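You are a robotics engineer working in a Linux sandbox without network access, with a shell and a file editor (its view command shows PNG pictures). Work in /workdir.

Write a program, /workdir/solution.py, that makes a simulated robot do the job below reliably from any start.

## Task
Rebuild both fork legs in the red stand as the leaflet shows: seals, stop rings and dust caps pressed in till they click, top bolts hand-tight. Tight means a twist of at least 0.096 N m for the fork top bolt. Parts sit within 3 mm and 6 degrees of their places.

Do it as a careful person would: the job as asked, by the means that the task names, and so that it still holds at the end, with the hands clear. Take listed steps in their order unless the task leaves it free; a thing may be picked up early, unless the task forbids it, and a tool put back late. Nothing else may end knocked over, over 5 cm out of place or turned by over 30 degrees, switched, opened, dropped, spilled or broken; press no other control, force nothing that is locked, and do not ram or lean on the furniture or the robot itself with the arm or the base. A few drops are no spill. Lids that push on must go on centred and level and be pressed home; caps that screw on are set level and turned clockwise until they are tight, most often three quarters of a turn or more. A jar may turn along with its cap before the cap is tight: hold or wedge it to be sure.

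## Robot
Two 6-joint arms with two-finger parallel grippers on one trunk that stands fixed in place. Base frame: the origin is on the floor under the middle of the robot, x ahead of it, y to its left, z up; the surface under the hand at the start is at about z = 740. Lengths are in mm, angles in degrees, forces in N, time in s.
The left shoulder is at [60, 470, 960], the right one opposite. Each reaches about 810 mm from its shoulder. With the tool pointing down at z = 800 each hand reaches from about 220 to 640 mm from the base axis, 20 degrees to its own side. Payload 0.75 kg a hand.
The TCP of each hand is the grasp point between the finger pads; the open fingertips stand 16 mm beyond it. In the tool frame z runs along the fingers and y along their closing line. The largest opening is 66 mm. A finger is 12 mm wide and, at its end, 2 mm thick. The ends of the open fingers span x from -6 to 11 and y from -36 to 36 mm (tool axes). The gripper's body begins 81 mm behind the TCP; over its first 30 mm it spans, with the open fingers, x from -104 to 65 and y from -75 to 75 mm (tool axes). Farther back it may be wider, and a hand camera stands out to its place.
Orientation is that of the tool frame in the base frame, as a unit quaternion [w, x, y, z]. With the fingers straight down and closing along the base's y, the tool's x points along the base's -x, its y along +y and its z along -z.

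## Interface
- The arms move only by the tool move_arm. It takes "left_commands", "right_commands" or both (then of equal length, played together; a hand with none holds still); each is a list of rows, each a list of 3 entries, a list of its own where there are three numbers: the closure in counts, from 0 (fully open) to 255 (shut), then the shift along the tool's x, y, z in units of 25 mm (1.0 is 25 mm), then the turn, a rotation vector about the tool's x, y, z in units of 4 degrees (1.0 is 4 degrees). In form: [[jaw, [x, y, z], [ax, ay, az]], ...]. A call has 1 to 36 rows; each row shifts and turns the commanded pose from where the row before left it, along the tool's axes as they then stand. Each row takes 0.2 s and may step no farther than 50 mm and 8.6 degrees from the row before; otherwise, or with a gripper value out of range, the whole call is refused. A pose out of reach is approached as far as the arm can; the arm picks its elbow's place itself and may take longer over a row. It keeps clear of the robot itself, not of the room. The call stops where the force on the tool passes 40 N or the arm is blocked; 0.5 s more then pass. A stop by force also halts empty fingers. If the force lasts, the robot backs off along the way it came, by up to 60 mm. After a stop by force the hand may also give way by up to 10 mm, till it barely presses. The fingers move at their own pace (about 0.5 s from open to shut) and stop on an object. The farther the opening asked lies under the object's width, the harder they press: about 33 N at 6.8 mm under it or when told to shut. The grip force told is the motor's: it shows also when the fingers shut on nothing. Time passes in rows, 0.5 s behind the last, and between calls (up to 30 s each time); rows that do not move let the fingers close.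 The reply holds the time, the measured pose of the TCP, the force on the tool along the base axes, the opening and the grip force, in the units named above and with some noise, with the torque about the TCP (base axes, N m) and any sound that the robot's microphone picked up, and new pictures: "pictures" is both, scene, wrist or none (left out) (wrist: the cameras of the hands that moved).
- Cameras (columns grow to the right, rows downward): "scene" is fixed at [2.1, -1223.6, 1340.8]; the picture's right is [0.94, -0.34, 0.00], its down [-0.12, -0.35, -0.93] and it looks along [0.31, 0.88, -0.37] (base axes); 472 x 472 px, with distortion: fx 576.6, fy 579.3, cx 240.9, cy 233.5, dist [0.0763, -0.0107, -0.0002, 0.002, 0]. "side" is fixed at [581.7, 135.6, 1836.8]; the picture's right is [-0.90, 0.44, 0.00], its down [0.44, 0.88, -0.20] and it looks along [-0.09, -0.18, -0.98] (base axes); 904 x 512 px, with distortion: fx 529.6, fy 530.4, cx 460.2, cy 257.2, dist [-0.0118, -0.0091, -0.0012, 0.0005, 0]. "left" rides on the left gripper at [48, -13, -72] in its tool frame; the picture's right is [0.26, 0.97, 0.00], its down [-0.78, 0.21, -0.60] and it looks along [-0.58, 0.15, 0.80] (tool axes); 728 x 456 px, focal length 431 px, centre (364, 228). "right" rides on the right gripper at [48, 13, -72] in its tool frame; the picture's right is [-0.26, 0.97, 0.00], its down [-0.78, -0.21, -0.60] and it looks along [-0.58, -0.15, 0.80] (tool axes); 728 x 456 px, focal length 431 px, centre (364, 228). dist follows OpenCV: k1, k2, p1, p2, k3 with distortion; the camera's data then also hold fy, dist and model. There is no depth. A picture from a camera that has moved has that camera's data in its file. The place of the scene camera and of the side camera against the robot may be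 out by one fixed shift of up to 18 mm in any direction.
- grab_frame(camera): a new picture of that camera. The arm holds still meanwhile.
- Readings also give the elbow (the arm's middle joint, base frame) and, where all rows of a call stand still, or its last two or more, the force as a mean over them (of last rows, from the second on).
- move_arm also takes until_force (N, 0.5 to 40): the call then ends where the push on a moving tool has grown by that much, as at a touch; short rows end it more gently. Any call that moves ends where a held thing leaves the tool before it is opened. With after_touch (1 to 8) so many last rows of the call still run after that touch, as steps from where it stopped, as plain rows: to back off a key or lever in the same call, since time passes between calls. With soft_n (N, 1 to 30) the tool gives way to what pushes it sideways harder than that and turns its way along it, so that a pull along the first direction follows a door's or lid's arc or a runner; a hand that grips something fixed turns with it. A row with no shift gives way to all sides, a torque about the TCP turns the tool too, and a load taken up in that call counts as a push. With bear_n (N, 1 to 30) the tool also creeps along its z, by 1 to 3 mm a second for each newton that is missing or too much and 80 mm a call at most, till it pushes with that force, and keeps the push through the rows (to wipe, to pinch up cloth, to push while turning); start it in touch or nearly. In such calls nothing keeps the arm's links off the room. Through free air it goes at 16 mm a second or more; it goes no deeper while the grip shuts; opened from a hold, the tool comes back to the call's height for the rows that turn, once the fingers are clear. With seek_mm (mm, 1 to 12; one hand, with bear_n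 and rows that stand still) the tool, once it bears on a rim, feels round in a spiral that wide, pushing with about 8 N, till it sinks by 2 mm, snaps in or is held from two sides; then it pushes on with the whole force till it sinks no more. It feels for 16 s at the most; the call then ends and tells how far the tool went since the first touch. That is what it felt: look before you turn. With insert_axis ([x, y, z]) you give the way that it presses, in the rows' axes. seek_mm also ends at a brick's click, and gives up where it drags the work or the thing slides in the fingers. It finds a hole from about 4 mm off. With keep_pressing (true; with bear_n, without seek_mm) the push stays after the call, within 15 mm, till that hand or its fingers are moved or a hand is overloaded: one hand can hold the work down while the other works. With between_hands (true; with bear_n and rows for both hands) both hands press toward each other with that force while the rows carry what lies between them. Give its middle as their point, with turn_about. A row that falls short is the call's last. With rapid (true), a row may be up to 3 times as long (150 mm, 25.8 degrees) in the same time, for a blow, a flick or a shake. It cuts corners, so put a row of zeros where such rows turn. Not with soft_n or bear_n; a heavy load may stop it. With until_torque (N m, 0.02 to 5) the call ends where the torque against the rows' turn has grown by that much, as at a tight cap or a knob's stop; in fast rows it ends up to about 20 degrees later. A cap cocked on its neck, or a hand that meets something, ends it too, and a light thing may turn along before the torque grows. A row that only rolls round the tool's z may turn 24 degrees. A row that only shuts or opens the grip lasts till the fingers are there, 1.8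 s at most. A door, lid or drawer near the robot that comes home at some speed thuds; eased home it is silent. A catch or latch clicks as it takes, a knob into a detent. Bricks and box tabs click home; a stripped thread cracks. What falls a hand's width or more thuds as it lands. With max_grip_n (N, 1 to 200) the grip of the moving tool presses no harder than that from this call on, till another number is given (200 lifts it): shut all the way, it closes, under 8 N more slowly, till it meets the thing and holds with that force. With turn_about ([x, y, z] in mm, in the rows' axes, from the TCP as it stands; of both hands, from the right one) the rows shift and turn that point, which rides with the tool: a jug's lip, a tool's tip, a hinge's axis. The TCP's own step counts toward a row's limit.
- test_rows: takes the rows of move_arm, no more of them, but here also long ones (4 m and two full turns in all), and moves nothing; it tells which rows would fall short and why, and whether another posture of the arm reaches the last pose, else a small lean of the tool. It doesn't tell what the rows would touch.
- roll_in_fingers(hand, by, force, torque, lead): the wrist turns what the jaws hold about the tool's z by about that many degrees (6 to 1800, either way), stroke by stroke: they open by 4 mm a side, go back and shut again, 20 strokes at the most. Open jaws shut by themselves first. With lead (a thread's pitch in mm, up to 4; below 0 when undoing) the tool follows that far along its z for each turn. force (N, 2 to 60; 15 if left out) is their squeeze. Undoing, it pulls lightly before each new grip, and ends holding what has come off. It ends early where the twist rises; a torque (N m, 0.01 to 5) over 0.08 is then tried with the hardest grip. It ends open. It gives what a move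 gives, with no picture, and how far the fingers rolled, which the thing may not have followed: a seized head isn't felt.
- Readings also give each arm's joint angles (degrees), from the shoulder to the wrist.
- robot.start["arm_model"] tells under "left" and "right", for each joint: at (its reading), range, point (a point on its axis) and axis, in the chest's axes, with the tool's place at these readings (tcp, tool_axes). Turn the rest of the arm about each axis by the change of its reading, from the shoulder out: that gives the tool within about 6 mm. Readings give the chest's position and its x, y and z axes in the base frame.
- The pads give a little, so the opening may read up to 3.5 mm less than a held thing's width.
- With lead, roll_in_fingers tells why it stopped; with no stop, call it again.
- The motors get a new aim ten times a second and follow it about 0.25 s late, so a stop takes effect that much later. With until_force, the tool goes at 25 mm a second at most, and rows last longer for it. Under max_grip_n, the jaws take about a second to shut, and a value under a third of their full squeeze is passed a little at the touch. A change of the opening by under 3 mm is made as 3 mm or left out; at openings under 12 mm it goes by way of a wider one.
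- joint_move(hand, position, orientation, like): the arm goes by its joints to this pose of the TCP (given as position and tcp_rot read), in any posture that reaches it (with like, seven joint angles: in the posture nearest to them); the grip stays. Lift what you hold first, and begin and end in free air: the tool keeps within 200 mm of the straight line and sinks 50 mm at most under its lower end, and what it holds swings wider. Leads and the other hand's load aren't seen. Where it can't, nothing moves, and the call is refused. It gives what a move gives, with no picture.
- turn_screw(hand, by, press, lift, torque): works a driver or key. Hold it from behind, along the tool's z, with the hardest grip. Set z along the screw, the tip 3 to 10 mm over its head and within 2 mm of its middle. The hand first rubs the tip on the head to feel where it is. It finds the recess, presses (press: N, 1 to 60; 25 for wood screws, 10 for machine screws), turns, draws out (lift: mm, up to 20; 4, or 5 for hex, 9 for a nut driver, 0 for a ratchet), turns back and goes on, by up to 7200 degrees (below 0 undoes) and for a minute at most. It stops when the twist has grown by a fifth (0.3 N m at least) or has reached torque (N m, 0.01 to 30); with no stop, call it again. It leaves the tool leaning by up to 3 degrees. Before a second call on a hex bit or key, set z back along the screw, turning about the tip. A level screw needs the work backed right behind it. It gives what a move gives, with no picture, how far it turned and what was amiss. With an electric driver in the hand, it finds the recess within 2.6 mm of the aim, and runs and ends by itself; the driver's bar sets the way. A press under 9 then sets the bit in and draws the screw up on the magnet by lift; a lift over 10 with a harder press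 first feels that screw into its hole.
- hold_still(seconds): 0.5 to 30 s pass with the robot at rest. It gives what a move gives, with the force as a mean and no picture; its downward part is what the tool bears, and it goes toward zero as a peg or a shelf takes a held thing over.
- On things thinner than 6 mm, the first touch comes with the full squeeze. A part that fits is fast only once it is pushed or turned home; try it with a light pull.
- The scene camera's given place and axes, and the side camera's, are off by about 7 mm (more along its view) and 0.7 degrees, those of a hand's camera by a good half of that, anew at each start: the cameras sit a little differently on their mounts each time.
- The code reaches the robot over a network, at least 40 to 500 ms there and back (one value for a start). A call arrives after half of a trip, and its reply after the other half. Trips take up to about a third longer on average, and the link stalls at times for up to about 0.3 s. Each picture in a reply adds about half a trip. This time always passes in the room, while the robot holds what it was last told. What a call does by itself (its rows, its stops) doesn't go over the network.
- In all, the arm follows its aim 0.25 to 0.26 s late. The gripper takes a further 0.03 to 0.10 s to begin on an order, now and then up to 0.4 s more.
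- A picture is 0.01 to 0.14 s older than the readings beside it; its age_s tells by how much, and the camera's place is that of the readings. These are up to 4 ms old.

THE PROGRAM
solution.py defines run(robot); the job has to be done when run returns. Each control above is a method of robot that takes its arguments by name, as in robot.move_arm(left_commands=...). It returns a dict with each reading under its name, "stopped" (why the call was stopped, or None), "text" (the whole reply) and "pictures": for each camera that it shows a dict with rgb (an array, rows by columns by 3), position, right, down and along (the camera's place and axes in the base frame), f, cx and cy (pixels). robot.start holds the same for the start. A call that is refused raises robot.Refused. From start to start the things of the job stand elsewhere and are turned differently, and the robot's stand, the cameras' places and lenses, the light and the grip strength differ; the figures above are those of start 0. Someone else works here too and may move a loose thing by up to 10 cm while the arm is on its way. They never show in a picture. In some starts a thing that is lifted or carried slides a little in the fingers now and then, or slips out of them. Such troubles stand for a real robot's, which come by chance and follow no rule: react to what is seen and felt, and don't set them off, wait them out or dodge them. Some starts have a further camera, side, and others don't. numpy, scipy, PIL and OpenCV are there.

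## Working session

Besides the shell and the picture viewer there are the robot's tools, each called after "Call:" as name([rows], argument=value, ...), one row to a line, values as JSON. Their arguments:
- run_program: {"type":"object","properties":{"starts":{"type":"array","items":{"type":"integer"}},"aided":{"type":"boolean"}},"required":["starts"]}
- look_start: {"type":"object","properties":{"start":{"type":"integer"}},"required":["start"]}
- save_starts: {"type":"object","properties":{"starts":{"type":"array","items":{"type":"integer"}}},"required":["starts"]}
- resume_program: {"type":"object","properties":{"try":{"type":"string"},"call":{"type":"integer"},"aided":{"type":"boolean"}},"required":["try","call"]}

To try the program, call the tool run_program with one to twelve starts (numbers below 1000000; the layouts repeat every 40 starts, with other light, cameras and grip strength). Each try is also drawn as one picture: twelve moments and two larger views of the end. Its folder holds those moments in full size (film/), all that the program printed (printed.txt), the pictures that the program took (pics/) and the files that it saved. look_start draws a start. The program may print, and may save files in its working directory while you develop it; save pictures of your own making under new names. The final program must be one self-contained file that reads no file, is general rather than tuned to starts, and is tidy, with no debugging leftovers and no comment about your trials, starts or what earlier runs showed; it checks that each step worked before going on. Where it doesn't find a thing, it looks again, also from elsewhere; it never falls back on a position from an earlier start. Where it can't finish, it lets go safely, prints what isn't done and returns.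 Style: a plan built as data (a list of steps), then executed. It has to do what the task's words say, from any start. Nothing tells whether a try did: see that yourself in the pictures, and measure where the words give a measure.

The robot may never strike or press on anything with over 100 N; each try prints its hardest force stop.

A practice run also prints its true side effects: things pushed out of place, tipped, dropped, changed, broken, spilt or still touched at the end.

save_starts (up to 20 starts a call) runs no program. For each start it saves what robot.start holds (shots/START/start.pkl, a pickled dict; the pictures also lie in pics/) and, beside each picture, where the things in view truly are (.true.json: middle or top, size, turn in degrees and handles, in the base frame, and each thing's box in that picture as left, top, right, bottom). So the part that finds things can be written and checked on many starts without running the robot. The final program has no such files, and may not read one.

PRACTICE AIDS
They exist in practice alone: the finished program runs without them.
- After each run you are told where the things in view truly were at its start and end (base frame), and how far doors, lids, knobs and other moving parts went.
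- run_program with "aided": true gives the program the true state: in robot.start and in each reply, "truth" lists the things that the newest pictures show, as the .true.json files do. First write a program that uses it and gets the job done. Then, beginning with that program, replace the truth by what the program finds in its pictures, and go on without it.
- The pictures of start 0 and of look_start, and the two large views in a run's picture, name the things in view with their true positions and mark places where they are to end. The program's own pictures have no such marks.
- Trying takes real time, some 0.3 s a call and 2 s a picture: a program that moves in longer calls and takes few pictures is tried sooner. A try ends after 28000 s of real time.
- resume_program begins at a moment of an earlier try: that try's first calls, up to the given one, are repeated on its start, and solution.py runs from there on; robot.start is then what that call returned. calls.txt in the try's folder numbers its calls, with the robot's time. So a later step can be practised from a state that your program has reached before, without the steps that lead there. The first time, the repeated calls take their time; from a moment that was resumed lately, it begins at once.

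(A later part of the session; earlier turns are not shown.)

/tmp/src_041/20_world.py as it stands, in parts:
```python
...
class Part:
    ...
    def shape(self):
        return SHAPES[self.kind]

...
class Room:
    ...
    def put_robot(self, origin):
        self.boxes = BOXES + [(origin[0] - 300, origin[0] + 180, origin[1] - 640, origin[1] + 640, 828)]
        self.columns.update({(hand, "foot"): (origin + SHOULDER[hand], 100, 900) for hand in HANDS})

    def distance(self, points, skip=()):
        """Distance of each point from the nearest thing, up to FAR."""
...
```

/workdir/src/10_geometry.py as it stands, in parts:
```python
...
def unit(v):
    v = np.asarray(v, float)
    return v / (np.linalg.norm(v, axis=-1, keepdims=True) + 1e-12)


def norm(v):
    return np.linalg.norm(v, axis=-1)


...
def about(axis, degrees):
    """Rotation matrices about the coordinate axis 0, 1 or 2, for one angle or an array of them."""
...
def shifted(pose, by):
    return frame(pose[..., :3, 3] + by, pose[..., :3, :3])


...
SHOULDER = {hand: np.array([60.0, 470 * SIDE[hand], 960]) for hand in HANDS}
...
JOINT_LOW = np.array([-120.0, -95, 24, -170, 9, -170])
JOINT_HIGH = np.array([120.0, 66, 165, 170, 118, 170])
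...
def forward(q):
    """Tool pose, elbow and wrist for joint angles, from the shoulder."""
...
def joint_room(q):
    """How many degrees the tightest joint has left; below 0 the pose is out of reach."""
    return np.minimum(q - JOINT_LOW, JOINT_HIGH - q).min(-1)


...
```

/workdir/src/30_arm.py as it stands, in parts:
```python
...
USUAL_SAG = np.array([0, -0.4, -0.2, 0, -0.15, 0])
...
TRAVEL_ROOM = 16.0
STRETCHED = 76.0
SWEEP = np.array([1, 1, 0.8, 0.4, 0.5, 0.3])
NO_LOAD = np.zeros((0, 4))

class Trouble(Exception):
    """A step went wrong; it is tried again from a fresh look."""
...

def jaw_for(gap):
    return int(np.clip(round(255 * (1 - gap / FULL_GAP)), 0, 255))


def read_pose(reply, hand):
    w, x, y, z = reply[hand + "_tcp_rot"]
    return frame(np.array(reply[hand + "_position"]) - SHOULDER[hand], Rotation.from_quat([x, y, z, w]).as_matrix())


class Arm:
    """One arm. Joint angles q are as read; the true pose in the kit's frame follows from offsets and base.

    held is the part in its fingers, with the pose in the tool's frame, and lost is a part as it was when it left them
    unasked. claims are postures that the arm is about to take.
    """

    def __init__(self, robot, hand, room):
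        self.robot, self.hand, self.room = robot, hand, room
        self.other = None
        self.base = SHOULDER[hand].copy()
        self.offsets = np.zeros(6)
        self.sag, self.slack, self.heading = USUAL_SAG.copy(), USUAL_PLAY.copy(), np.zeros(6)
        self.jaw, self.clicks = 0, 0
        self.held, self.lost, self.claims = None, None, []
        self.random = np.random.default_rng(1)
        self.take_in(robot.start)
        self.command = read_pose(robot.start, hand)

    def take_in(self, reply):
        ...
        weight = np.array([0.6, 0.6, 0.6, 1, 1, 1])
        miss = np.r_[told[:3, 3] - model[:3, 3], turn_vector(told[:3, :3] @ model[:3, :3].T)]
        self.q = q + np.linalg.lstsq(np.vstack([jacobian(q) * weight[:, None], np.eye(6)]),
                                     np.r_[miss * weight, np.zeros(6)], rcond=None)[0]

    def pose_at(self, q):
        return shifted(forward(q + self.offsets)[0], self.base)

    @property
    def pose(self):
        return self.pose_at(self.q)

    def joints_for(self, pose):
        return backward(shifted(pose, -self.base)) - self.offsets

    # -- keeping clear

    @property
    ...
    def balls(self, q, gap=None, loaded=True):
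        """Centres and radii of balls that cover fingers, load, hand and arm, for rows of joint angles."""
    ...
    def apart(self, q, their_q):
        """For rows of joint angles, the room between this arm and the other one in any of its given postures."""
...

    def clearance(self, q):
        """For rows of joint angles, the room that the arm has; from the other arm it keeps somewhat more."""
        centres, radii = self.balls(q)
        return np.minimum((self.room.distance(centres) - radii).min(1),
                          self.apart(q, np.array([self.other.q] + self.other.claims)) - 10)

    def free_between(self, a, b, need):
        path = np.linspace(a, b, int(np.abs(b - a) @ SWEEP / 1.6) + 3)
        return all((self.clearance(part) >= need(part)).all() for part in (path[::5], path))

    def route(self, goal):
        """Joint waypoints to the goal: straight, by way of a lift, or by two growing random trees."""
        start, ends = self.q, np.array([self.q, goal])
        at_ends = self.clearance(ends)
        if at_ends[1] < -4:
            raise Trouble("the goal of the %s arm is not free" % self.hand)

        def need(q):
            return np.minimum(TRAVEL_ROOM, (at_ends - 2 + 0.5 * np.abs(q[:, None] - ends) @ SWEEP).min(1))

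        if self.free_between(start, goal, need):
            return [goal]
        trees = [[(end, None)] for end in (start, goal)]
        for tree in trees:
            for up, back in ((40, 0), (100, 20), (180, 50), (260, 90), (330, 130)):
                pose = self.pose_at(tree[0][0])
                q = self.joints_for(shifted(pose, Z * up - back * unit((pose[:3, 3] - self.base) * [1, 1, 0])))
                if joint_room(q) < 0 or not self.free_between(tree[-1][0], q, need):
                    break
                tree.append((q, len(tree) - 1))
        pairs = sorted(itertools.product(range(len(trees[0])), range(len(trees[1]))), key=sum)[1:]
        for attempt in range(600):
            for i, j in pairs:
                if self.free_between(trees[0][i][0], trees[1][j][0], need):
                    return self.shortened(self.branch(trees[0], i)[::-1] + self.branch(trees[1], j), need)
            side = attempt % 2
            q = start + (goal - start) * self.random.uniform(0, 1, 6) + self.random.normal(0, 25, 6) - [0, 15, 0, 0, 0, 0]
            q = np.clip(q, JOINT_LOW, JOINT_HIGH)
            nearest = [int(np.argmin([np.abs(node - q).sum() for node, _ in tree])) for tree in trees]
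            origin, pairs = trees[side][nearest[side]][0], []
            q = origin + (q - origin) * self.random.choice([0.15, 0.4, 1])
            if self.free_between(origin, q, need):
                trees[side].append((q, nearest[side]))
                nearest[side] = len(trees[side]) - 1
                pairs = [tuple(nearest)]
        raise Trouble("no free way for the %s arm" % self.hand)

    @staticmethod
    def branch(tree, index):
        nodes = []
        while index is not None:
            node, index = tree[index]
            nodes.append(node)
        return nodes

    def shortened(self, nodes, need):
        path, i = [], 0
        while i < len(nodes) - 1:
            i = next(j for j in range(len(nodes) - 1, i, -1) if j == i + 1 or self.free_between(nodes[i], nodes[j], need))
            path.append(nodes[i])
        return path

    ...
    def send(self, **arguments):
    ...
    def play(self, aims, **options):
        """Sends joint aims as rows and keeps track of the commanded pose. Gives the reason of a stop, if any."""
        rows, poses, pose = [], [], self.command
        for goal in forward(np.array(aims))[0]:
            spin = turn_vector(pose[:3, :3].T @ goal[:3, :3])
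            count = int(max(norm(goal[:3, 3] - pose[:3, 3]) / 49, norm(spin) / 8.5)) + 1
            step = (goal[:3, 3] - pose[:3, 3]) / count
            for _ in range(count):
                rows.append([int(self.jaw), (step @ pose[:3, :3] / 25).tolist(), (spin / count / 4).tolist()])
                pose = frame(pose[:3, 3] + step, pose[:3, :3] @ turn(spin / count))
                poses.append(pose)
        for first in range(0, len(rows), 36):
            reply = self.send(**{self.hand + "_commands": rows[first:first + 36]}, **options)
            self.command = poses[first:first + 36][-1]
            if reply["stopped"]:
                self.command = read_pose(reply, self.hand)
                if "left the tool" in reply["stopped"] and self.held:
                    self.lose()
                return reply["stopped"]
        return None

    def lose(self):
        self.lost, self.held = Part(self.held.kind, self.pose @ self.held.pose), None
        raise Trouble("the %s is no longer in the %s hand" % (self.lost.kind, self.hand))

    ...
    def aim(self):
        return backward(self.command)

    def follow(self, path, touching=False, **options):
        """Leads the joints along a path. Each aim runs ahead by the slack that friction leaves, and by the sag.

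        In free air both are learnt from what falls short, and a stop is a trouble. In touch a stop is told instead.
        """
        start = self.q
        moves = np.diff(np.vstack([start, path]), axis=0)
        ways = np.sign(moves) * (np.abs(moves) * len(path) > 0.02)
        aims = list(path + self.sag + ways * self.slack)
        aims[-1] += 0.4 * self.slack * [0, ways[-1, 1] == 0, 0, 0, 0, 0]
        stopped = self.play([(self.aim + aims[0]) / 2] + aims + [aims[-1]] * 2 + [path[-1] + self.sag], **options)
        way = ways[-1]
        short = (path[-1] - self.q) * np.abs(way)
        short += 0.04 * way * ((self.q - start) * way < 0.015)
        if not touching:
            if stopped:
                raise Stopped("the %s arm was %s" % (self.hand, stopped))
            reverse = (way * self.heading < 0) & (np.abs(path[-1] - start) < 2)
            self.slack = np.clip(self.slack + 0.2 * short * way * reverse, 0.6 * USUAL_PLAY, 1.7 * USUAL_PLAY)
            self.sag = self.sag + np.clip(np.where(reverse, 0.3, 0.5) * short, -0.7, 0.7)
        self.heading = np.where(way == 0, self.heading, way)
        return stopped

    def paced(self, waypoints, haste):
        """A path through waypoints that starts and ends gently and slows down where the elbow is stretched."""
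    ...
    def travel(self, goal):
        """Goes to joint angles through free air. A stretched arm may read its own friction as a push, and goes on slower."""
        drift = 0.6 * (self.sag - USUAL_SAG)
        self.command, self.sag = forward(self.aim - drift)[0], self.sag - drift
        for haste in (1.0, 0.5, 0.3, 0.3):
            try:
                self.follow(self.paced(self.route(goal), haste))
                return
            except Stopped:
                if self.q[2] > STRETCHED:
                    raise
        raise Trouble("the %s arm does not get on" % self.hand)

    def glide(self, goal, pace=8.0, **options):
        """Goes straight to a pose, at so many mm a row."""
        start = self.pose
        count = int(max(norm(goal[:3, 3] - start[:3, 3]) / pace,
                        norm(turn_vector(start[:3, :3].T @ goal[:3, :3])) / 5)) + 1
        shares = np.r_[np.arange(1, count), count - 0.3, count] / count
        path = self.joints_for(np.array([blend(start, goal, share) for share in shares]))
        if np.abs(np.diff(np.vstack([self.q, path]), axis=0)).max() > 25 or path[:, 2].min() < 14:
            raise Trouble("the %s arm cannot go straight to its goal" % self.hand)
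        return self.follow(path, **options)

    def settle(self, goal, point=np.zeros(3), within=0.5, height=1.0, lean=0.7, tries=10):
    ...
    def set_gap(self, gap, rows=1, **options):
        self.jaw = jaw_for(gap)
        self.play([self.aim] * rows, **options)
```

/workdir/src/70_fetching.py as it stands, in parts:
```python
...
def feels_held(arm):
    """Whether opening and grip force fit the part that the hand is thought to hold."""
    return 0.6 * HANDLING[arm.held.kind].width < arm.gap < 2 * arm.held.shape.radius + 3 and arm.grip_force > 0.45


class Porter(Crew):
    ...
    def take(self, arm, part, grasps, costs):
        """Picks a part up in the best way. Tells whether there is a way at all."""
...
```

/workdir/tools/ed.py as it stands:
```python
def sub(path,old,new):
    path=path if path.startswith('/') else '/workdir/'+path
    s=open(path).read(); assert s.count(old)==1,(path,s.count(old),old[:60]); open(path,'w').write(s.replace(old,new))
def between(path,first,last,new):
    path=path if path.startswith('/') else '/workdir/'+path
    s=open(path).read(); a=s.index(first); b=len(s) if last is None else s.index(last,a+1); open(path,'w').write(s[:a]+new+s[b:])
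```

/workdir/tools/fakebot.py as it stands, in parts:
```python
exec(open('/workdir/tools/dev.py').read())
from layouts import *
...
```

```bash
cd /workdir/tools; cp -r ../src /tmp/src_042; cat > /tmp/e2.py <<'E'
import sys; sys.path.insert(0,'/workdir/tools')
from ed import *
A='src/30_arm.py'
sub(A,'''    held is the part in its fingers, with the pose in the tool's frame, and lost is a part as it was when it left them
    unasked. claims are postures that the arm is about to take.
''','''    held is the part in its fingers, with the pose in the tool's frame, and lost is a part as it was when it left them
    unasked. claims are postures that the arm is about to take, and shunned ones have led to a trouble.
''')
sub(A,'self.held, self.lost, self.claims = None, None, []','self.held, self.lost, self.claims, self.shunned = None, None, [], []')
sub(A,'        self.command = read_pose(robot.start, hand)\n','        self.command, self.aim = read_pose(robot.start, hand), self.q\n')
between(A,'    def clearance(self, q):','    @staticmethod\n    def branch','''    def clearance(self, q):
        """For rows of joint angles, the room that the arm has. The hand keeps off the upper arm and the waist's axis."""
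        q = np.atleast_2d(q)
        (centres, radii), (_, elbow, wrist) = self.balls(q), forward(q)
        hand, upper = centres[:, :-12] - self.base, unit(elbow)[:, None]
        beside = norm(hand - upper * np.clip((hand * upper).sum(-1, keepdims=True), 0, 300)) - radii[:-12]
        ahead = (wrist * about(2, q[:, 0])[:, :, 0]).sum(1)
        return np.minimum.reduce([(self.room.distance(centres) - radii).min(1), beside.min(1) - 55, ahead - 100,
                                  self.apart(q, np.array([self.other.q] + self.other.claims)) - 10])

    def dislike(self, q):
        """A cost for postures near those that have led to a trouble."""
        return sum(6.0 * (np.abs(q - bad).max(-1) < 20) for bad in self.shunned)

    def advance(self, a, b, need):
        """How far the straight way from a to b is free."""
        path = np.linspace(a, b, int(np.abs(b - a) @ SWEEP / 1.6) + 3)
        for first in range(1, len(path), 16):
            piece = path[first:first + 16]
            free = self.clearance(piece) >= need(piece)
            if not free.all():
                return path[max(first + free.argmin() - 3, 0)]
        return b

    def route(self, goal):
        """Joint waypoints to the goal: straight, by way of a lift, or by two random trees that grow toward each other."""
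        start, ends = self.q, np.array([self.q, goal])
        at_ends = self.clearance(ends)
        if at_ends[1] < -4:
            raise Trouble("the goal of the %s arm is not free" % self.hand)

        def need(q):
            return np.minimum(TRAVEL_ROOM, (at_ends - 2 + 0.5 * np.abs(q[:, None] - ends) @ SWEEP).min(1))

        def grow(tree, q, origin=None):
            if origin is None:
                origin = int(np.argmin([np.abs(node - q) @ SWEEP for node, _ in tree]))
            reached = self.advance(tree[origin][0], q, need)
            if reached is q or np.abs(reached - tree[origin][0]) @ SWEEP > 3:
                tree.append((reached, origin))
            return reached is q

        def joined_at(i, j):
            return self.shortened(self.branch(trees[0], i)[::-1] + self.branch(trees[1], j), need)

        trees = [[(end, None)] for end in (start, goal)]
        if self.advance(start, goal, need) is goal:
            return [goal]
        for tree in trees:
            for up, back in ((40, 0), (100, 20), (180, 50), (260, 90), (330, 130)):
                pose = self.pose_at(tree[0][0])
                q = self.joints_for(shifted(pose, Z * up - back * unit((pose[:3, 3] - self.base) * [1, 1, 0])))
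                if joint_room(q) < 0 or not grow(tree, q, len(tree) - 1):
                    break
        for i, j in sorted(itertools.product(range(len(trees[0])), range(len(trees[1]))), key=sum)[1:]:
            if self.advance(trees[0][i][0], trees[1][j][0], need) is trees[1][j][0]:
                return joined_at(i, j)
        for attempt in range(500):
            tree, other = trees[attempt % 2], trees[1 - attempt % 2]
            near = start + (goal - start) * self.random.uniform(0, 1, 6) if attempt % 4 < 2 else tree[0][0]
            count = len(tree)
            grow(tree, np.clip(near + self.random.normal(0, 25, 6) - [0, 10, 0, 0, 0, 0], JOINT_LOW + UNSTRETCH, JOINT_HIGH))
            if len(tree) > count and grow(other, tree[-1][0]):
                return joined_at(len(trees[0]) - 1, len(trees[1]) - 1)
        raise Trouble("no free way for the %s arm" % self.hand)

''')
sub(A,'if j == i + 1 or self.free_between(nodes[i], nodes[j], need))','\n                     if j == i + 1 or self.advance(nodes[i], nodes[j], need) is nodes[j])'.replace('\n','\n',1))
sub(A,'range(len(nodes) - 1, i, -1) \n','range(len(nodes) - 1, i, -1)\n')
sub(A,'STRETCHED = 76.0\n','STRETCHED = 76.0\nUNSTRETCH = np.array([0, 0, 30.0, 0, 10, 0])\n')
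between(A,'        for first in range(0, len(rows), 36):','    def lose(self):','''        self.aim = aims[-1]
        for first in range(0, len(rows), 36):
            reply = self.send(**{self.hand + "_commands": rows[first:first + 36]}, **options)
            self.command = poses[first:first + 36][-1]
            if reply["stopped"]:
                self.command, self.aim = read_pose(reply, self.hand), self.q
                return reply["stopped"]
            if self.hand + " hand out of reach" in reply["text"] and norm(self.command[:3, 3] - forward(self.q)[0][:3, 3]) > 25:
                self.shunned.append(aims[-1])
                self.play([self.q + self.sag] * 2) if len(aims) > 2 else None
                return "kept from its way"
        return None

''')
sub(A,'''                self.play([self.q + self.sag] * 2) if len(aims) > 2 else None
''','''                self.aim = self.q
''')
between(A,'    @property\n    def aim(self):','    def follow','''    def feels_held(self):
        """Whether opening and grip force fit the part that the hand is thought to hold."""
        return 1.2 * self.held.shape.radius < self.gap < 2 * self.held.shape.radius + 3 and self.grip_force > 0.45

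''')
sub(A,'''        way = ways[-1]
''','''        if stopped and "left the tool" in stopped and self.held:
            self.play([self.aim] * 3)
            if not self.feels_held():
                self.lose()
        way = ways[-1]
''')
between(A,'        drift = 0.6 * (self.sag','    def glide','''        drift = 0.6 * (self.sag - USUAL_SAG)
        self.aim, self.sag = self.aim - drift, self.sag - drift
        for haste in (1.0, 0.5, 0.4, 0.3, 0.3, 0.3, 0.3, 0.3):
            try:
                self.follow(self.paced(self.route(goal), haste))
                return
            except Stopped as stop:
                if self.q[2] > STRETCHED or "force" not in str(stop):
                    raise
        raise Trouble("the %s arm does not get on" % self.hand)

    def travel_to_any(self, goals):
        """Goes to the first of some postures to which there is a way. Tells whether there was one."""
        for goal in goals:
            try:
                self.travel(goal)
                return True
            except NoWay:
                self.shunned.append(goal)
        return False

''')
sub(A,'''def jaw_for(gap):''','''class NoWay(Trouble):
    """A posture cannot be reached through free air."""


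def jaw_for(gap):''')
sub(A,'raise Trouble("the goal of','raise NoWay("the goal of'); sub(A,'raise Trouble("no free way','raise NoWay("no free way')
sub(A,'''        self.play([self.aim] * rows, **options)''','''        if self.play([self.aim] * rows, **options):
            self.play([self.aim] * rows, **options)''')
W='src/20_world.py'
sub(W,'origin[0] + 180, origin[1] - 640, origin[1] + 640, 828)]','origin[0] + 187, origin[1] - 640, origin[1] + 640, 835)]')
sub(W,'(origin + SHOULDER[hand], 100, 900)','(origin + SHOULDER[hand], 110, 910)')
E
python3 /tmp/e2.py; grep -n 'drift' ../src/30_arm.py
```

```text
274:        drift = 0.6 * (self.sag - USUAL_SAG)
275:        self.aim, self.sag = self.aim - drift, self.sag - drift
```

```bash
cd /workdir; wc -l src/*.py exp/devlog.py tools/*; cat src/10_geometry.py src/15_shapes.py src/20_world.py
```

```text
    168 src/10_geometry.py
    101 src/15_shapes.py
     80 src/20_world.py
    369 src/30_arm.py
    237 src/40_vision.py
    150 src/50_calibration.py
    140 src/55_looking.py
    153 src/60_parts.py
    130 src/65_grasps.py
    229 src/70_fetching.py
    350 src/75_fitting.py
    125 src/78_screwing.py
     85 src/80_plan.py
    134 exp/devlog.py
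      0 tools/__pycache__
     42 tools/armfit.py
      9 tools/build.py
     21 tools/caltest.py
     23 tools/defl.py
     25 tools/defl2.py
     32 tools/defl3.py
     43 tools/dev.py
     73 tools/dryrun.py
      6 tools/ed.py
     25 tools/fakebot.py
     51 tools/gauge.py
     89 tools/kin.py
     24 tools/kitfit.py
      9 tools/layouts.py
      4 tools/lg.sh
   2095 tools/lib.py
     45 tools/meas.py
     12 tools/mont.py
     18 tools/ortho.py
     29 tools/reach.py
     18 tools/rec.py
      7 tools/screw.py
     80 tools/sfm.py
     11 tools/show.py
      4 tools/st.sh
     16 tools/state.py
     16 tools/surveys.py
     10 tools/track.py
     14 tools/truths.py
   5302 total
"""Rebuilds two fork legs with two soft arms and their hand cameras.

Lengths are in mm and angles in degrees. All places are given in the frame of the kit (tray and stand), which is
found anew at each start, together with the errors of each arm's joint readings and of its camera mount.
"""
import itertools
from dataclasses import dataclass

import cv2
import numpy as np
from scipy.ndimage import maximum_filter1d
from scipy.optimize import least_squares
from scipy.spatial import ConvexHull
from scipy.spatial.distance import cdist
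from scipy.spatial.transform import Rotation

# ---------------------------------------------------------------------------------------------------- geometry

X, Y, Z = np.eye(3)


def unit(v):
    v = np.asarray(v, float)
    return v / (np.linalg.norm(v, axis=-1, keepdims=True) + 1e-12)


def norm(v):
    return np.linalg.norm(v, axis=-1)


def angle_between(a, b):
    return np.degrees(np.arccos(np.clip(np.sum(unit(a) * unit(b), -1), -1, 1)))


def about(axis, degrees):
    """Rotation matrices about the coordinate axis 0, 1 or 2, for one angle or an array of them."""
    a = np.radians(degrees)
    i, j = (axis + 1) % 3, (axis + 2) % 3
    m = np.zeros(np.shape(a) + (3, 3))
    m[..., axis, axis] = 1
    m[..., i, i] = m[..., j, j] = np.cos(a)
    m[..., j, i] = np.sin(a)
    m[..., i, j] = -np.sin(a)
    return m


def turn(vector):
    return cv2.Rodrigues(np.radians(np.asarray(vector, float)))[0]


def turn_vector(matrix):
    return Rotation.from_matrix(matrix).as_rotvec(degrees=True)


def turn_onto(a, b):
    """The shortest rotation that takes direction a to direction b."""
    return turn(unit(np.cross(a, b)) * angle_between(a, b))


def frame(position=(0, 0, 0), axes=np.eye(3)):
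    position, axes = np.asarray(position, float), np.asarray(axes, float)
    m = np.zeros(np.broadcast_shapes(position.shape[:-1], axes.shape[:-2]) + (4, 4))
    m[..., :3, :3], m[..., :3, 3], m[..., 3, 3] = axes, position, 1
    return m


def frame_along(position, axis):
    """A frame whose z is the given axis."""
    z = unit(axis)
    x = unit(np.cross(Y if abs(z[1]) < 0.8 else X, z))
    return frame(position, np.c_[x, np.cross(z, x), z])


def inverse(pose):
    axes = np.swapaxes(pose[..., :3, :3], -1, -2)
    return frame(-(axes @ pose[..., :3, 3:])[..., 0], axes)


def carry(pose, points):
    return np.asarray(points, float) @ np.swapaxes(pose[..., :3, :3], -1, -2) + (
        pose[:3, 3] if pose.ndim == 2 else pose[:, None, :3, 3])


def shifted(pose, by):
    return frame(pose[..., :3, 3] + by, pose[..., :3, :3])


def blend(a, b, share):
    return frame(a[:3, 3] + share * (b[:3, 3] - a[:3, 3]),
                 a[:3, :3] @ turn(share * turn_vector(a[:3, :3].T @ b[:3, :3])))


def leaning(heading, tilt, roll):
    """Tool axes: the fingers lean from straight down toward a heading; at roll 180 the camera is on top."""
    return about(2, heading) @ about(1, 180 - np.asarray(tilt, float)) @ about(2, roll)


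def circle(radius, height=0.0, count=24):
    a = np.arange(count) * 2 * np.pi / count
    return np.c_[radius * np.cos(a), radius * np.sin(a), np.full(count, float(height))]


# ---------------------------------------------------------------------------------------------------- the robot's build

HANDS = ("left", "right")
SIDE = {"left": 1, "right": -1}
SHOULDER = {hand: np.array([60.0, 470 * SIDE[hand], 960]) for hand in HANDS}
UPPER_ARM, FOREARM, WRIST_TO_TCP = np.array([60.0, 0, 300]), 300.0, 199.7
READING_SIGN = {"left": np.array([-1.0, 1, 1, -1, 1, -1]), "right": np.ones(6)}
JOINT_LOW = np.array([-120.0, -95, 24, -170, 9, -170])
JOINT_HIGH = np.array([120.0, 66, 165, 170, 118, 170])
FULL_GAP = 66.0


def forward(q):
    """Tool pose, elbow and wrist for joint angles, from the shoulder."""
    q = np.asarray(q, float)
    upper = about(2, q[..., 0]) @ about(1, q[..., 1])
    fore = upper @ about(1, q[..., 2])
    elbow = upper @ UPPER_ARM
    wrist = elbow + FOREARM * fore[..., 2]
    axes = fore @ about(2, q[..., 3]) @ about(1, q[..., 4]) @ about(2, q[..., 5])
    return frame(wrist + WRIST_TO_TCP * axes[..., 2], axes), elbow, wrist


def backward(pose):
    """Joint angles (elbow up, wrist bent forward) for tool poses given from the shoulder."""
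    axes = pose[..., :3, :3]
    w = pose[..., :3, 3] - WRIST_TO_TCP * axes[..., 2]
    upper, d = norm(UPPER_ARM), norm(w)
    waist = np.degrees(np.arctan2(w[..., 1], w[..., 0]))
    slope = np.degrees(np.arctan2(norm(w[..., :2]), w[..., 2]))
    at_shoulder = np.degrees(np.arccos(np.clip((upper ** 2 + d * d - FOREARM ** 2) / (2 * upper * d), -1, 1)))
    at_wrist = np.degrees(np.arccos(np.clip((FOREARM ** 2 + d * d - upper ** 2) / (2 * FOREARM * d), -1, 1)))
    shoulder = slope - at_shoulder - np.degrees(np.arctan2(UPPER_ARM[0], UPPER_ARM[2]))
    m = np.swapaxes(about(2, waist) @ about(1, slope + at_wrist), -1, -2) @ axes
    return np.stack([waist, shoulder, slope + at_wrist - shoulder,
                     np.degrees(np.arctan2(m[..., 1, 2], m[..., 0, 2])),
                     np.degrees(np.arccos(np.clip(m[..., 2, 2], -1, 1))),
                     np.degrees(np.arctan2(m[..., 2, 1], -m[..., 2, 0]))], -1)


def joint_room(q):
    """How many degrees the tightest joint has left; below 0 the pose is out of reach."""
    return np.minimum(q - JOINT_LOW, JOINT_HIGH - q).min(-1)


def jacobian(q):
    """Shift (mm) and turn (degrees) of the tool for a degree of each joint."""
    poses = forward(np.vstack([q, q + 1e-3 * np.eye(6)]))[0]
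    return 1e3 * np.c_[poses[1:, :3, 3] - poses[0, :3, 3], turn_vector(poses[1:, :3, :3] @ poses[0, :3, :3].T)].T


def finger_balls(gap):
    """Balls (x, y, z, radius) on the faces of both fingers, in the tool frame."""
    tip = np.array([[-1.3, 0, 15.8], [8.5, 0, 15.8], [8.5, 2.2, 15.8], [-1.3, 2.2, 15.8]])
    root = np.array([[-24.0, 6, -47], [24, 6, -47], [21, 27, -47], [-21, 27, -47]])
    rings = [tip + (root - tip) * share for share in (0, 0.08, 0.17, 0.3, 0.45, 0.62, 0.8, 1)]
    one = np.vstack(rings + [(ring + np.roll(ring, 1, 0)) / 2 for ring in rings[3:]])
    one = np.vstack([np.c_[one, np.zeros(len(one))], [[x, 16, -56, 12] for x in (-16, 0, 17)]]) + [0, gap / 2, 0, 0]
    return np.vstack([one, one * [1, -1, 1, 1]])


BODY_BALLS = np.array(
    [[x, y, -87, 14] for x in (-9, 9) for y in range(-63, 64, 21)]
    + [[x, y, z, 13] for x, z in ((-32, -91), (-52, -98), (-72, -102), (-93, -106), (-102, -112)) for y in (-12, 12)]
    + [[x, y, z, 13] for x, z in ((30, -90), (48, -83), (52, -100), (32, -112)) for y in (-18, 0, 18)]
    + [[0, 0, z, 34] for z in (-125, -155, -185, -205)], float)
# ---------------------------------------------------------------------------------------------------- turned shapes

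def line_points(a, b, spacing):
    a, b = np.asarray(a, float), np.asarray(b, float)
    count = max(2, int(norm(b - a) / spacing))
    return a + (b - a) * ((np.arange(count) + 0.5) / count)[:, None], np.tile(unit(b - a), (count, 1))


def joined(pieces):
    return np.vstack([p for p, _ in pieces]), np.vstack([t for _, t in pieces])


class Shape:
    """A body of revolution about z. Its profile lists (radius, height, whether that circle shows as an edge)."""
    CELL = 0.2
    round_up_to = np.inf

    def __init__(self, *profile, pitch=0.0):
        self.profile, self.pitch = np.array(profile, float), pitch
        self.radius, self.bottom, self.top = self.profile[:, 0].max(), self.profile[:, 1].min(), self.profile[:, 1].max()
        self.length = self.top - self.bottom
        self.spacing = max(1.2, self.length / 60)
        corners = np.rint((self.profile[:, :2] - [0, self.bottom]) / self.CELL).astype(np.int32) + [0, 4]
        solid = np.zeros((corners[:, 1].max() + 5, corners[:, 0].max() + 5), np.uint8)
        self.solid = cv2.erode(cv2.fillPoly(solid, [corners], 1), np.ones((5, 5), np.uint8)) > 0

    def hit(self, eye, points):
        """The height at which the line from the eye to each point meets the body first, or nan. All in the body's frame."""
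        way = eye - points
        square, mixed = (way[:, :2] ** 2).sum(1) + 1e-9, (way[:, :2] * points[:, :2]).sum(1)
        root = np.sqrt(np.maximum(mixed ** 2 - square * ((points[:, :2] ** 2).sum(1) - self.radius ** 2), 0))
        ends = np.sort((np.array([self.bottom, self.top]) - points[:, 2:]) / (way[:, 2:] + 1e-9), 1)
        enter = np.maximum(np.maximum((-mixed - root) / square, ends[:, 0]), 0)
        leave = np.minimum(np.minimum((root - mixed) / square, ends[:, 1]), 1)
        near = leave > enter
        t = enter[near, None] + (leave - enter)[near, None] * np.linspace(1, 0.01, 28) ** 1.5
        p = points[near, None] + t[..., None] * way[near, None]
        rows = np.clip(np.rint((p[..., 2] - self.bottom) / self.CELL).astype(int) + 4, 0, len(self.solid) - 1)
        columns = np.minimum(np.rint(norm(p[..., :2]) / self.CELL).astype(int), self.solid.shape[1] - 1)
        inside = self.solid[rows, columns]
        heights = np.full(len(points), np.nan)
        heights[near] = np.where(inside.any(1), p[np.arange(len(p)), inside.argmax(1), 2], np.nan)
        return heights

    def hides(self, eye, points):
        return np.isfinite(self.hit(eye, points))

    def edges(self, eye):
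        """Points and tangents of the circles and outlines that the body itself does not hide from the eye."""
        pieces = []
        for (r, z, shown), (next_r, next_z, _) in zip(self.profile, np.roll(self.profile, -1, 0)):
            if shown:
                points = circle(r, z, 64)
                pieces.append((points, np.cross(Z, points) / r))
            if next_z - z > 1.6 and r > 0 and z < self.round_up_to:
                cosine = (r + (next_r - r) / (next_z - z) * (eye[2] - z)) / (norm(eye[:2]) + 1e-9)
                for side in (-1, 1) if abs(cosine) < 0.97 else ():
                    out = about(2, side * np.degrees(np.arccos(cosine))) @ unit(eye * [1, 1, 0])
                    pieces.append(line_points(r * out + Z * z, next_r * out + Z * next_z, self.spacing))
        points, tangents = joined(pieces)
        clear = ~self.hides(eye, points)
        return points[clear], tangents[clear]


class HexHeaded(Shape):
    """A turned shape with a chamfered hexagon on top, one corner of it along x."""
    round_up_to, CORNER, CHAMFER, TOP_CORNER = 1.0, 11.2, 1.0, 10.3

    def edges(self, eye):
        foot, shoulder = circle(self.CORNER, 1.5, 6), circle(self.CORNER, self.top - self.CHAMFER, 6)
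        top = circle(self.TOP_CORNER, self.top, 6)
        facing = ((eye - foot) * (foot + np.roll(foot, -1, 0)) * [1, 1, 0]).sum(1) > 0
        lines = [(top[k - 1], top[k]) for k in range(6)] + [(shoulder[k - 1], shoulder[k]) for k in range(6)]
        lines += [(foot[k - 1], foot[k]) for k in range(6) if facing[k - 1]]
        lines += [(foot[k], shoulder[k]) for k in range(6) if facing[k] or facing[k - 1]]
        points, tangents = joined([line_points(a, b, self.spacing) for a, b in lines])
        clear = ~self.hides(eye, points)
        return joined([super().edges(eye), (points[clear], tangents[clear])])


SHAPES = {
    "leg": Shape((13.3, 900, 0), (19, 900, 0), (19, 918, 0), (24, 935, 1), (24, 960.2, 1), (23.3, 961, 0),
                 (20, 961, 1), (19, 959.5, 0), (19, 939.5, 0), (13.3, 939.5, 0)),
    "tube top": Shape((11.05, 1036, 0), (13, 1036, 0), (13, 1065.3, 1), (12.2, 1066, 0), (11.05, 1066, 1)),
    "capped leg": Shape((0, 918, 0), (19, 918, 0), (24, 935, 1), (24, 960.2, 1), (22.5, 962.5, 0), (22.5, 968.3, 1),
                        (16, 973.5, 1), (13, 973.5, 0), (13, 1030, 0), (0, 1030, 0)),
    "driver": Shape((0, -30, 0), (17.7, -30, 1), (17.7, 18, 0), (21, 18, 1), (21, 28.5, 1), (19.25, 30, 1), (0, 30, 0)),
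    "washer": Shape((13.9, -0.8, 0), (18, -0.8, 0), (18, 0.8, 1), (13.9, 0.8, 1)),
    "seal": Shape((13.4, -5, 1), (18.5, -5, 1), (18.5, 5, 1), (14.45, 5, 1), (13.4, 3, 0)),
    "ring": Shape((16.9, -0.6, 0), (17.95, -0.6, 0), (17.95, 0, 1), (16.9, 0, 1)),
    "tube": Shape((11, -130, 0), (12.2, -129.6, 1), (13, -128.8, 0), (13.05, -126.3, 1), (13.05, -111, 1), (13, -111, 0),
                  (13, 129.3, 1), (12.2, 130, 0), (11.05, 130, 1)),
    "cap": Shape((13.5, -8.5, 1), (17.6, -8.5, 1), (18.3, -7.5, 0), (18.3, -2.5, 0), (22.5, -2.5, 1), (22.5, 3.3, 1),
                 (16, 8.5, 1), (13.5, 8.5, 1)),
    "damper": Shape((0, -50, 0), (6.1, -50, 1), (6.1, 38, 0), (10.2, 38, 1), (10.3, 41.5, 1), (10.3, 46.5, 1),
                    (10, 50, 1), (0, 50, 0)),
    "spring": Shape((6.8, -59.4, 0), (8.5, -60, 1), (9, -59, 0), (9, 59.2, 1), (8.5, 60, 0), (6.8, 59.4, 1), pitch=7.5),
    "spacer": Shape((7.2, -13, 1), (10, -13, 1), (10, 13, 1), (7.1, 13, 1)),
    "bolt": HexHeaded((0, -12.5, 0), (9.6, -12.5, 1), (10.42, -11.7, 0), (10.42, -1.2, 0), (13, -1.2, 1), (13, 0.9, 1),
                      (12.3, 1.5, 0), (9.9, 1.5, 0), (9.9, 11.5, 0), (9.0, 12.5, 0), (0, 12.5, 0)),
}
# ---------------------------------------------------------------------------------------------------- the kit

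TABLE, TRAY, RIM, TUBE_TOP = 740.0, 749.0, 961.0, 1066.0
TRAY_LOW, TRAY_HIGH = np.array([290.0, -380]), np.array([600.0, 380])
LEG = {hand: np.array([465.0, 60 * SIDE[hand], 0]) for hand in HANDS}
HOLDERS = {"washer": (327, 135, 763.6), "ring": (327, 270, 763.6), "damper": (394, 180, 761), "spring": (504, 200, 764),
           "tube": (564, 225.5, 768)}
DRIVER_HOME = np.array([335.0, 0, 779])

# Boxes as (least x, most x, least y, most y, top); those of the second list stand on both sides of the stand.
BOXES = [(150, 1300, -1000, 1000, TABLE), (290, 600, -380, 380, TRAY), (400, 530, -100, 100, 761),
         (440, 490, -98, 98, 800), (420, 510, -78, 78, 915),
         (622, 900, -700, -45, 780), (640, 900, -700, -45, 840), (667, 900, -700, -45, 900), (695, 900, -700, -45, 1015)]
PAIRED_BOXES = [(290, 600, 380, 390, 767), (382, 406, 139, 151, 758), (382, 406, 194, 206, 758), (490, 518, 154, 166, 760),
                (490, 518, 234, 246, 760), (547, 581, 129, 141, 763), (547, 581, 309, 321, 763)]
BOXES += PAIRED_BOXES + [(x0, x1, -y1, -y0, top) for x0, x1, y0, y1, top in PAIRED_BOXES]


def floor_at(xy):
    return np.where(np.all((xy[..., :2] > TRAY_LOW) & (xy[..., :2] < TRAY_HIGH), -1), TRAY, TABLE)


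def holder_pose(kind, hand):
    """Where the kit keeps a part: rings flat on their posts, rods level with their tops pointing outward."""
    return frame(np.multiply(HOLDERS[kind], [1, SIDE[hand], 1]), about(0, 0 if kind in ("washer", "ring") else -90 * SIDE[hand]))


@dataclass(eq=False)
class Part:
    kind: str
    pose: np.ndarray

    @property
    def shape(self):
        return SHAPES[self.kind]

    @property
    def place(self):
        return self.pose[:3, 3]


class Room:
    """What the arms have to keep clear of: boxes, upright columns and the loose parts."""
    FAR = 110.0

    def __init__(self):
        self.parts = []
        self.columns = {(hand, "leg"): (LEG[hand], 24, RIM) for hand in HANDS}
        self.columns.update({(hand, kind): (holder_pose(kind, hand)[:3, 3], SHAPES[kind].radius - 1, 762)
                             for hand in HANDS for kind in ("washer", "ring")})
        self.put_robot(np.zeros(3))

    def put_robot(self, origin):
        self.boxes = BOXES + [(origin[0] - 300, origin[0] + 187, origin[1] - 640, origin[1] + 640, 835)]
        self.columns.update({(hand, "foot"): (origin + SHOULDER[hand], 110, 910) for hand in HANDS})

    def distance(self, points, skip=()):
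        """Distance of each point from the nearest thing, up to FAR."""
        flat = points.reshape(-1, 3).astype(np.float32)
        order = np.argsort(flat[:, 2])
        x, y, z = flat[order].T.copy()
        nearest = np.full(len(z), self.FAR, np.float32)

        def meet(count, *gaps):
            outside = np.sqrt(sum(np.maximum(gap, 0) ** 2 for gap in gaps))
            nearest[:count] = np.minimum(nearest[:count], outside + np.minimum(np.maximum.reduce(gaps), 0))

        for x0, x1, y0, y1, top in self.boxes:
            n = np.searchsorted(z, top + self.FAR)
            meet(n, np.maximum(x0 - x[:n], x[:n] - x1), np.maximum(y0 - y[:n], y[:n] - y1), z[:n] - top)
        for name, (centre, radius, top) in self.columns.items():
            n = np.searchsorted(z, top + self.FAR) * (name not in skip)
            meet(n, np.hypot(x[:n] - centre[0], y[:n] - centre[1]) - radius, z[:n] - top)
        for part in self.parts:
            n = np.searchsorted(z, part.place[2] + 30 + self.FAR) * (part not in skip)
            local = carry(inverse(part.pose), flat[order[:n]])
            meet(n, norm(local[:, :2]) - part.shape.radius, np.abs(local[:, 2]) - part.shape.top)
        result = np.empty_like(nearest)
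        result[order] = nearest
        return result.reshape(points.shape[:-1])wc: tools/__pycache__: Is a directory
```

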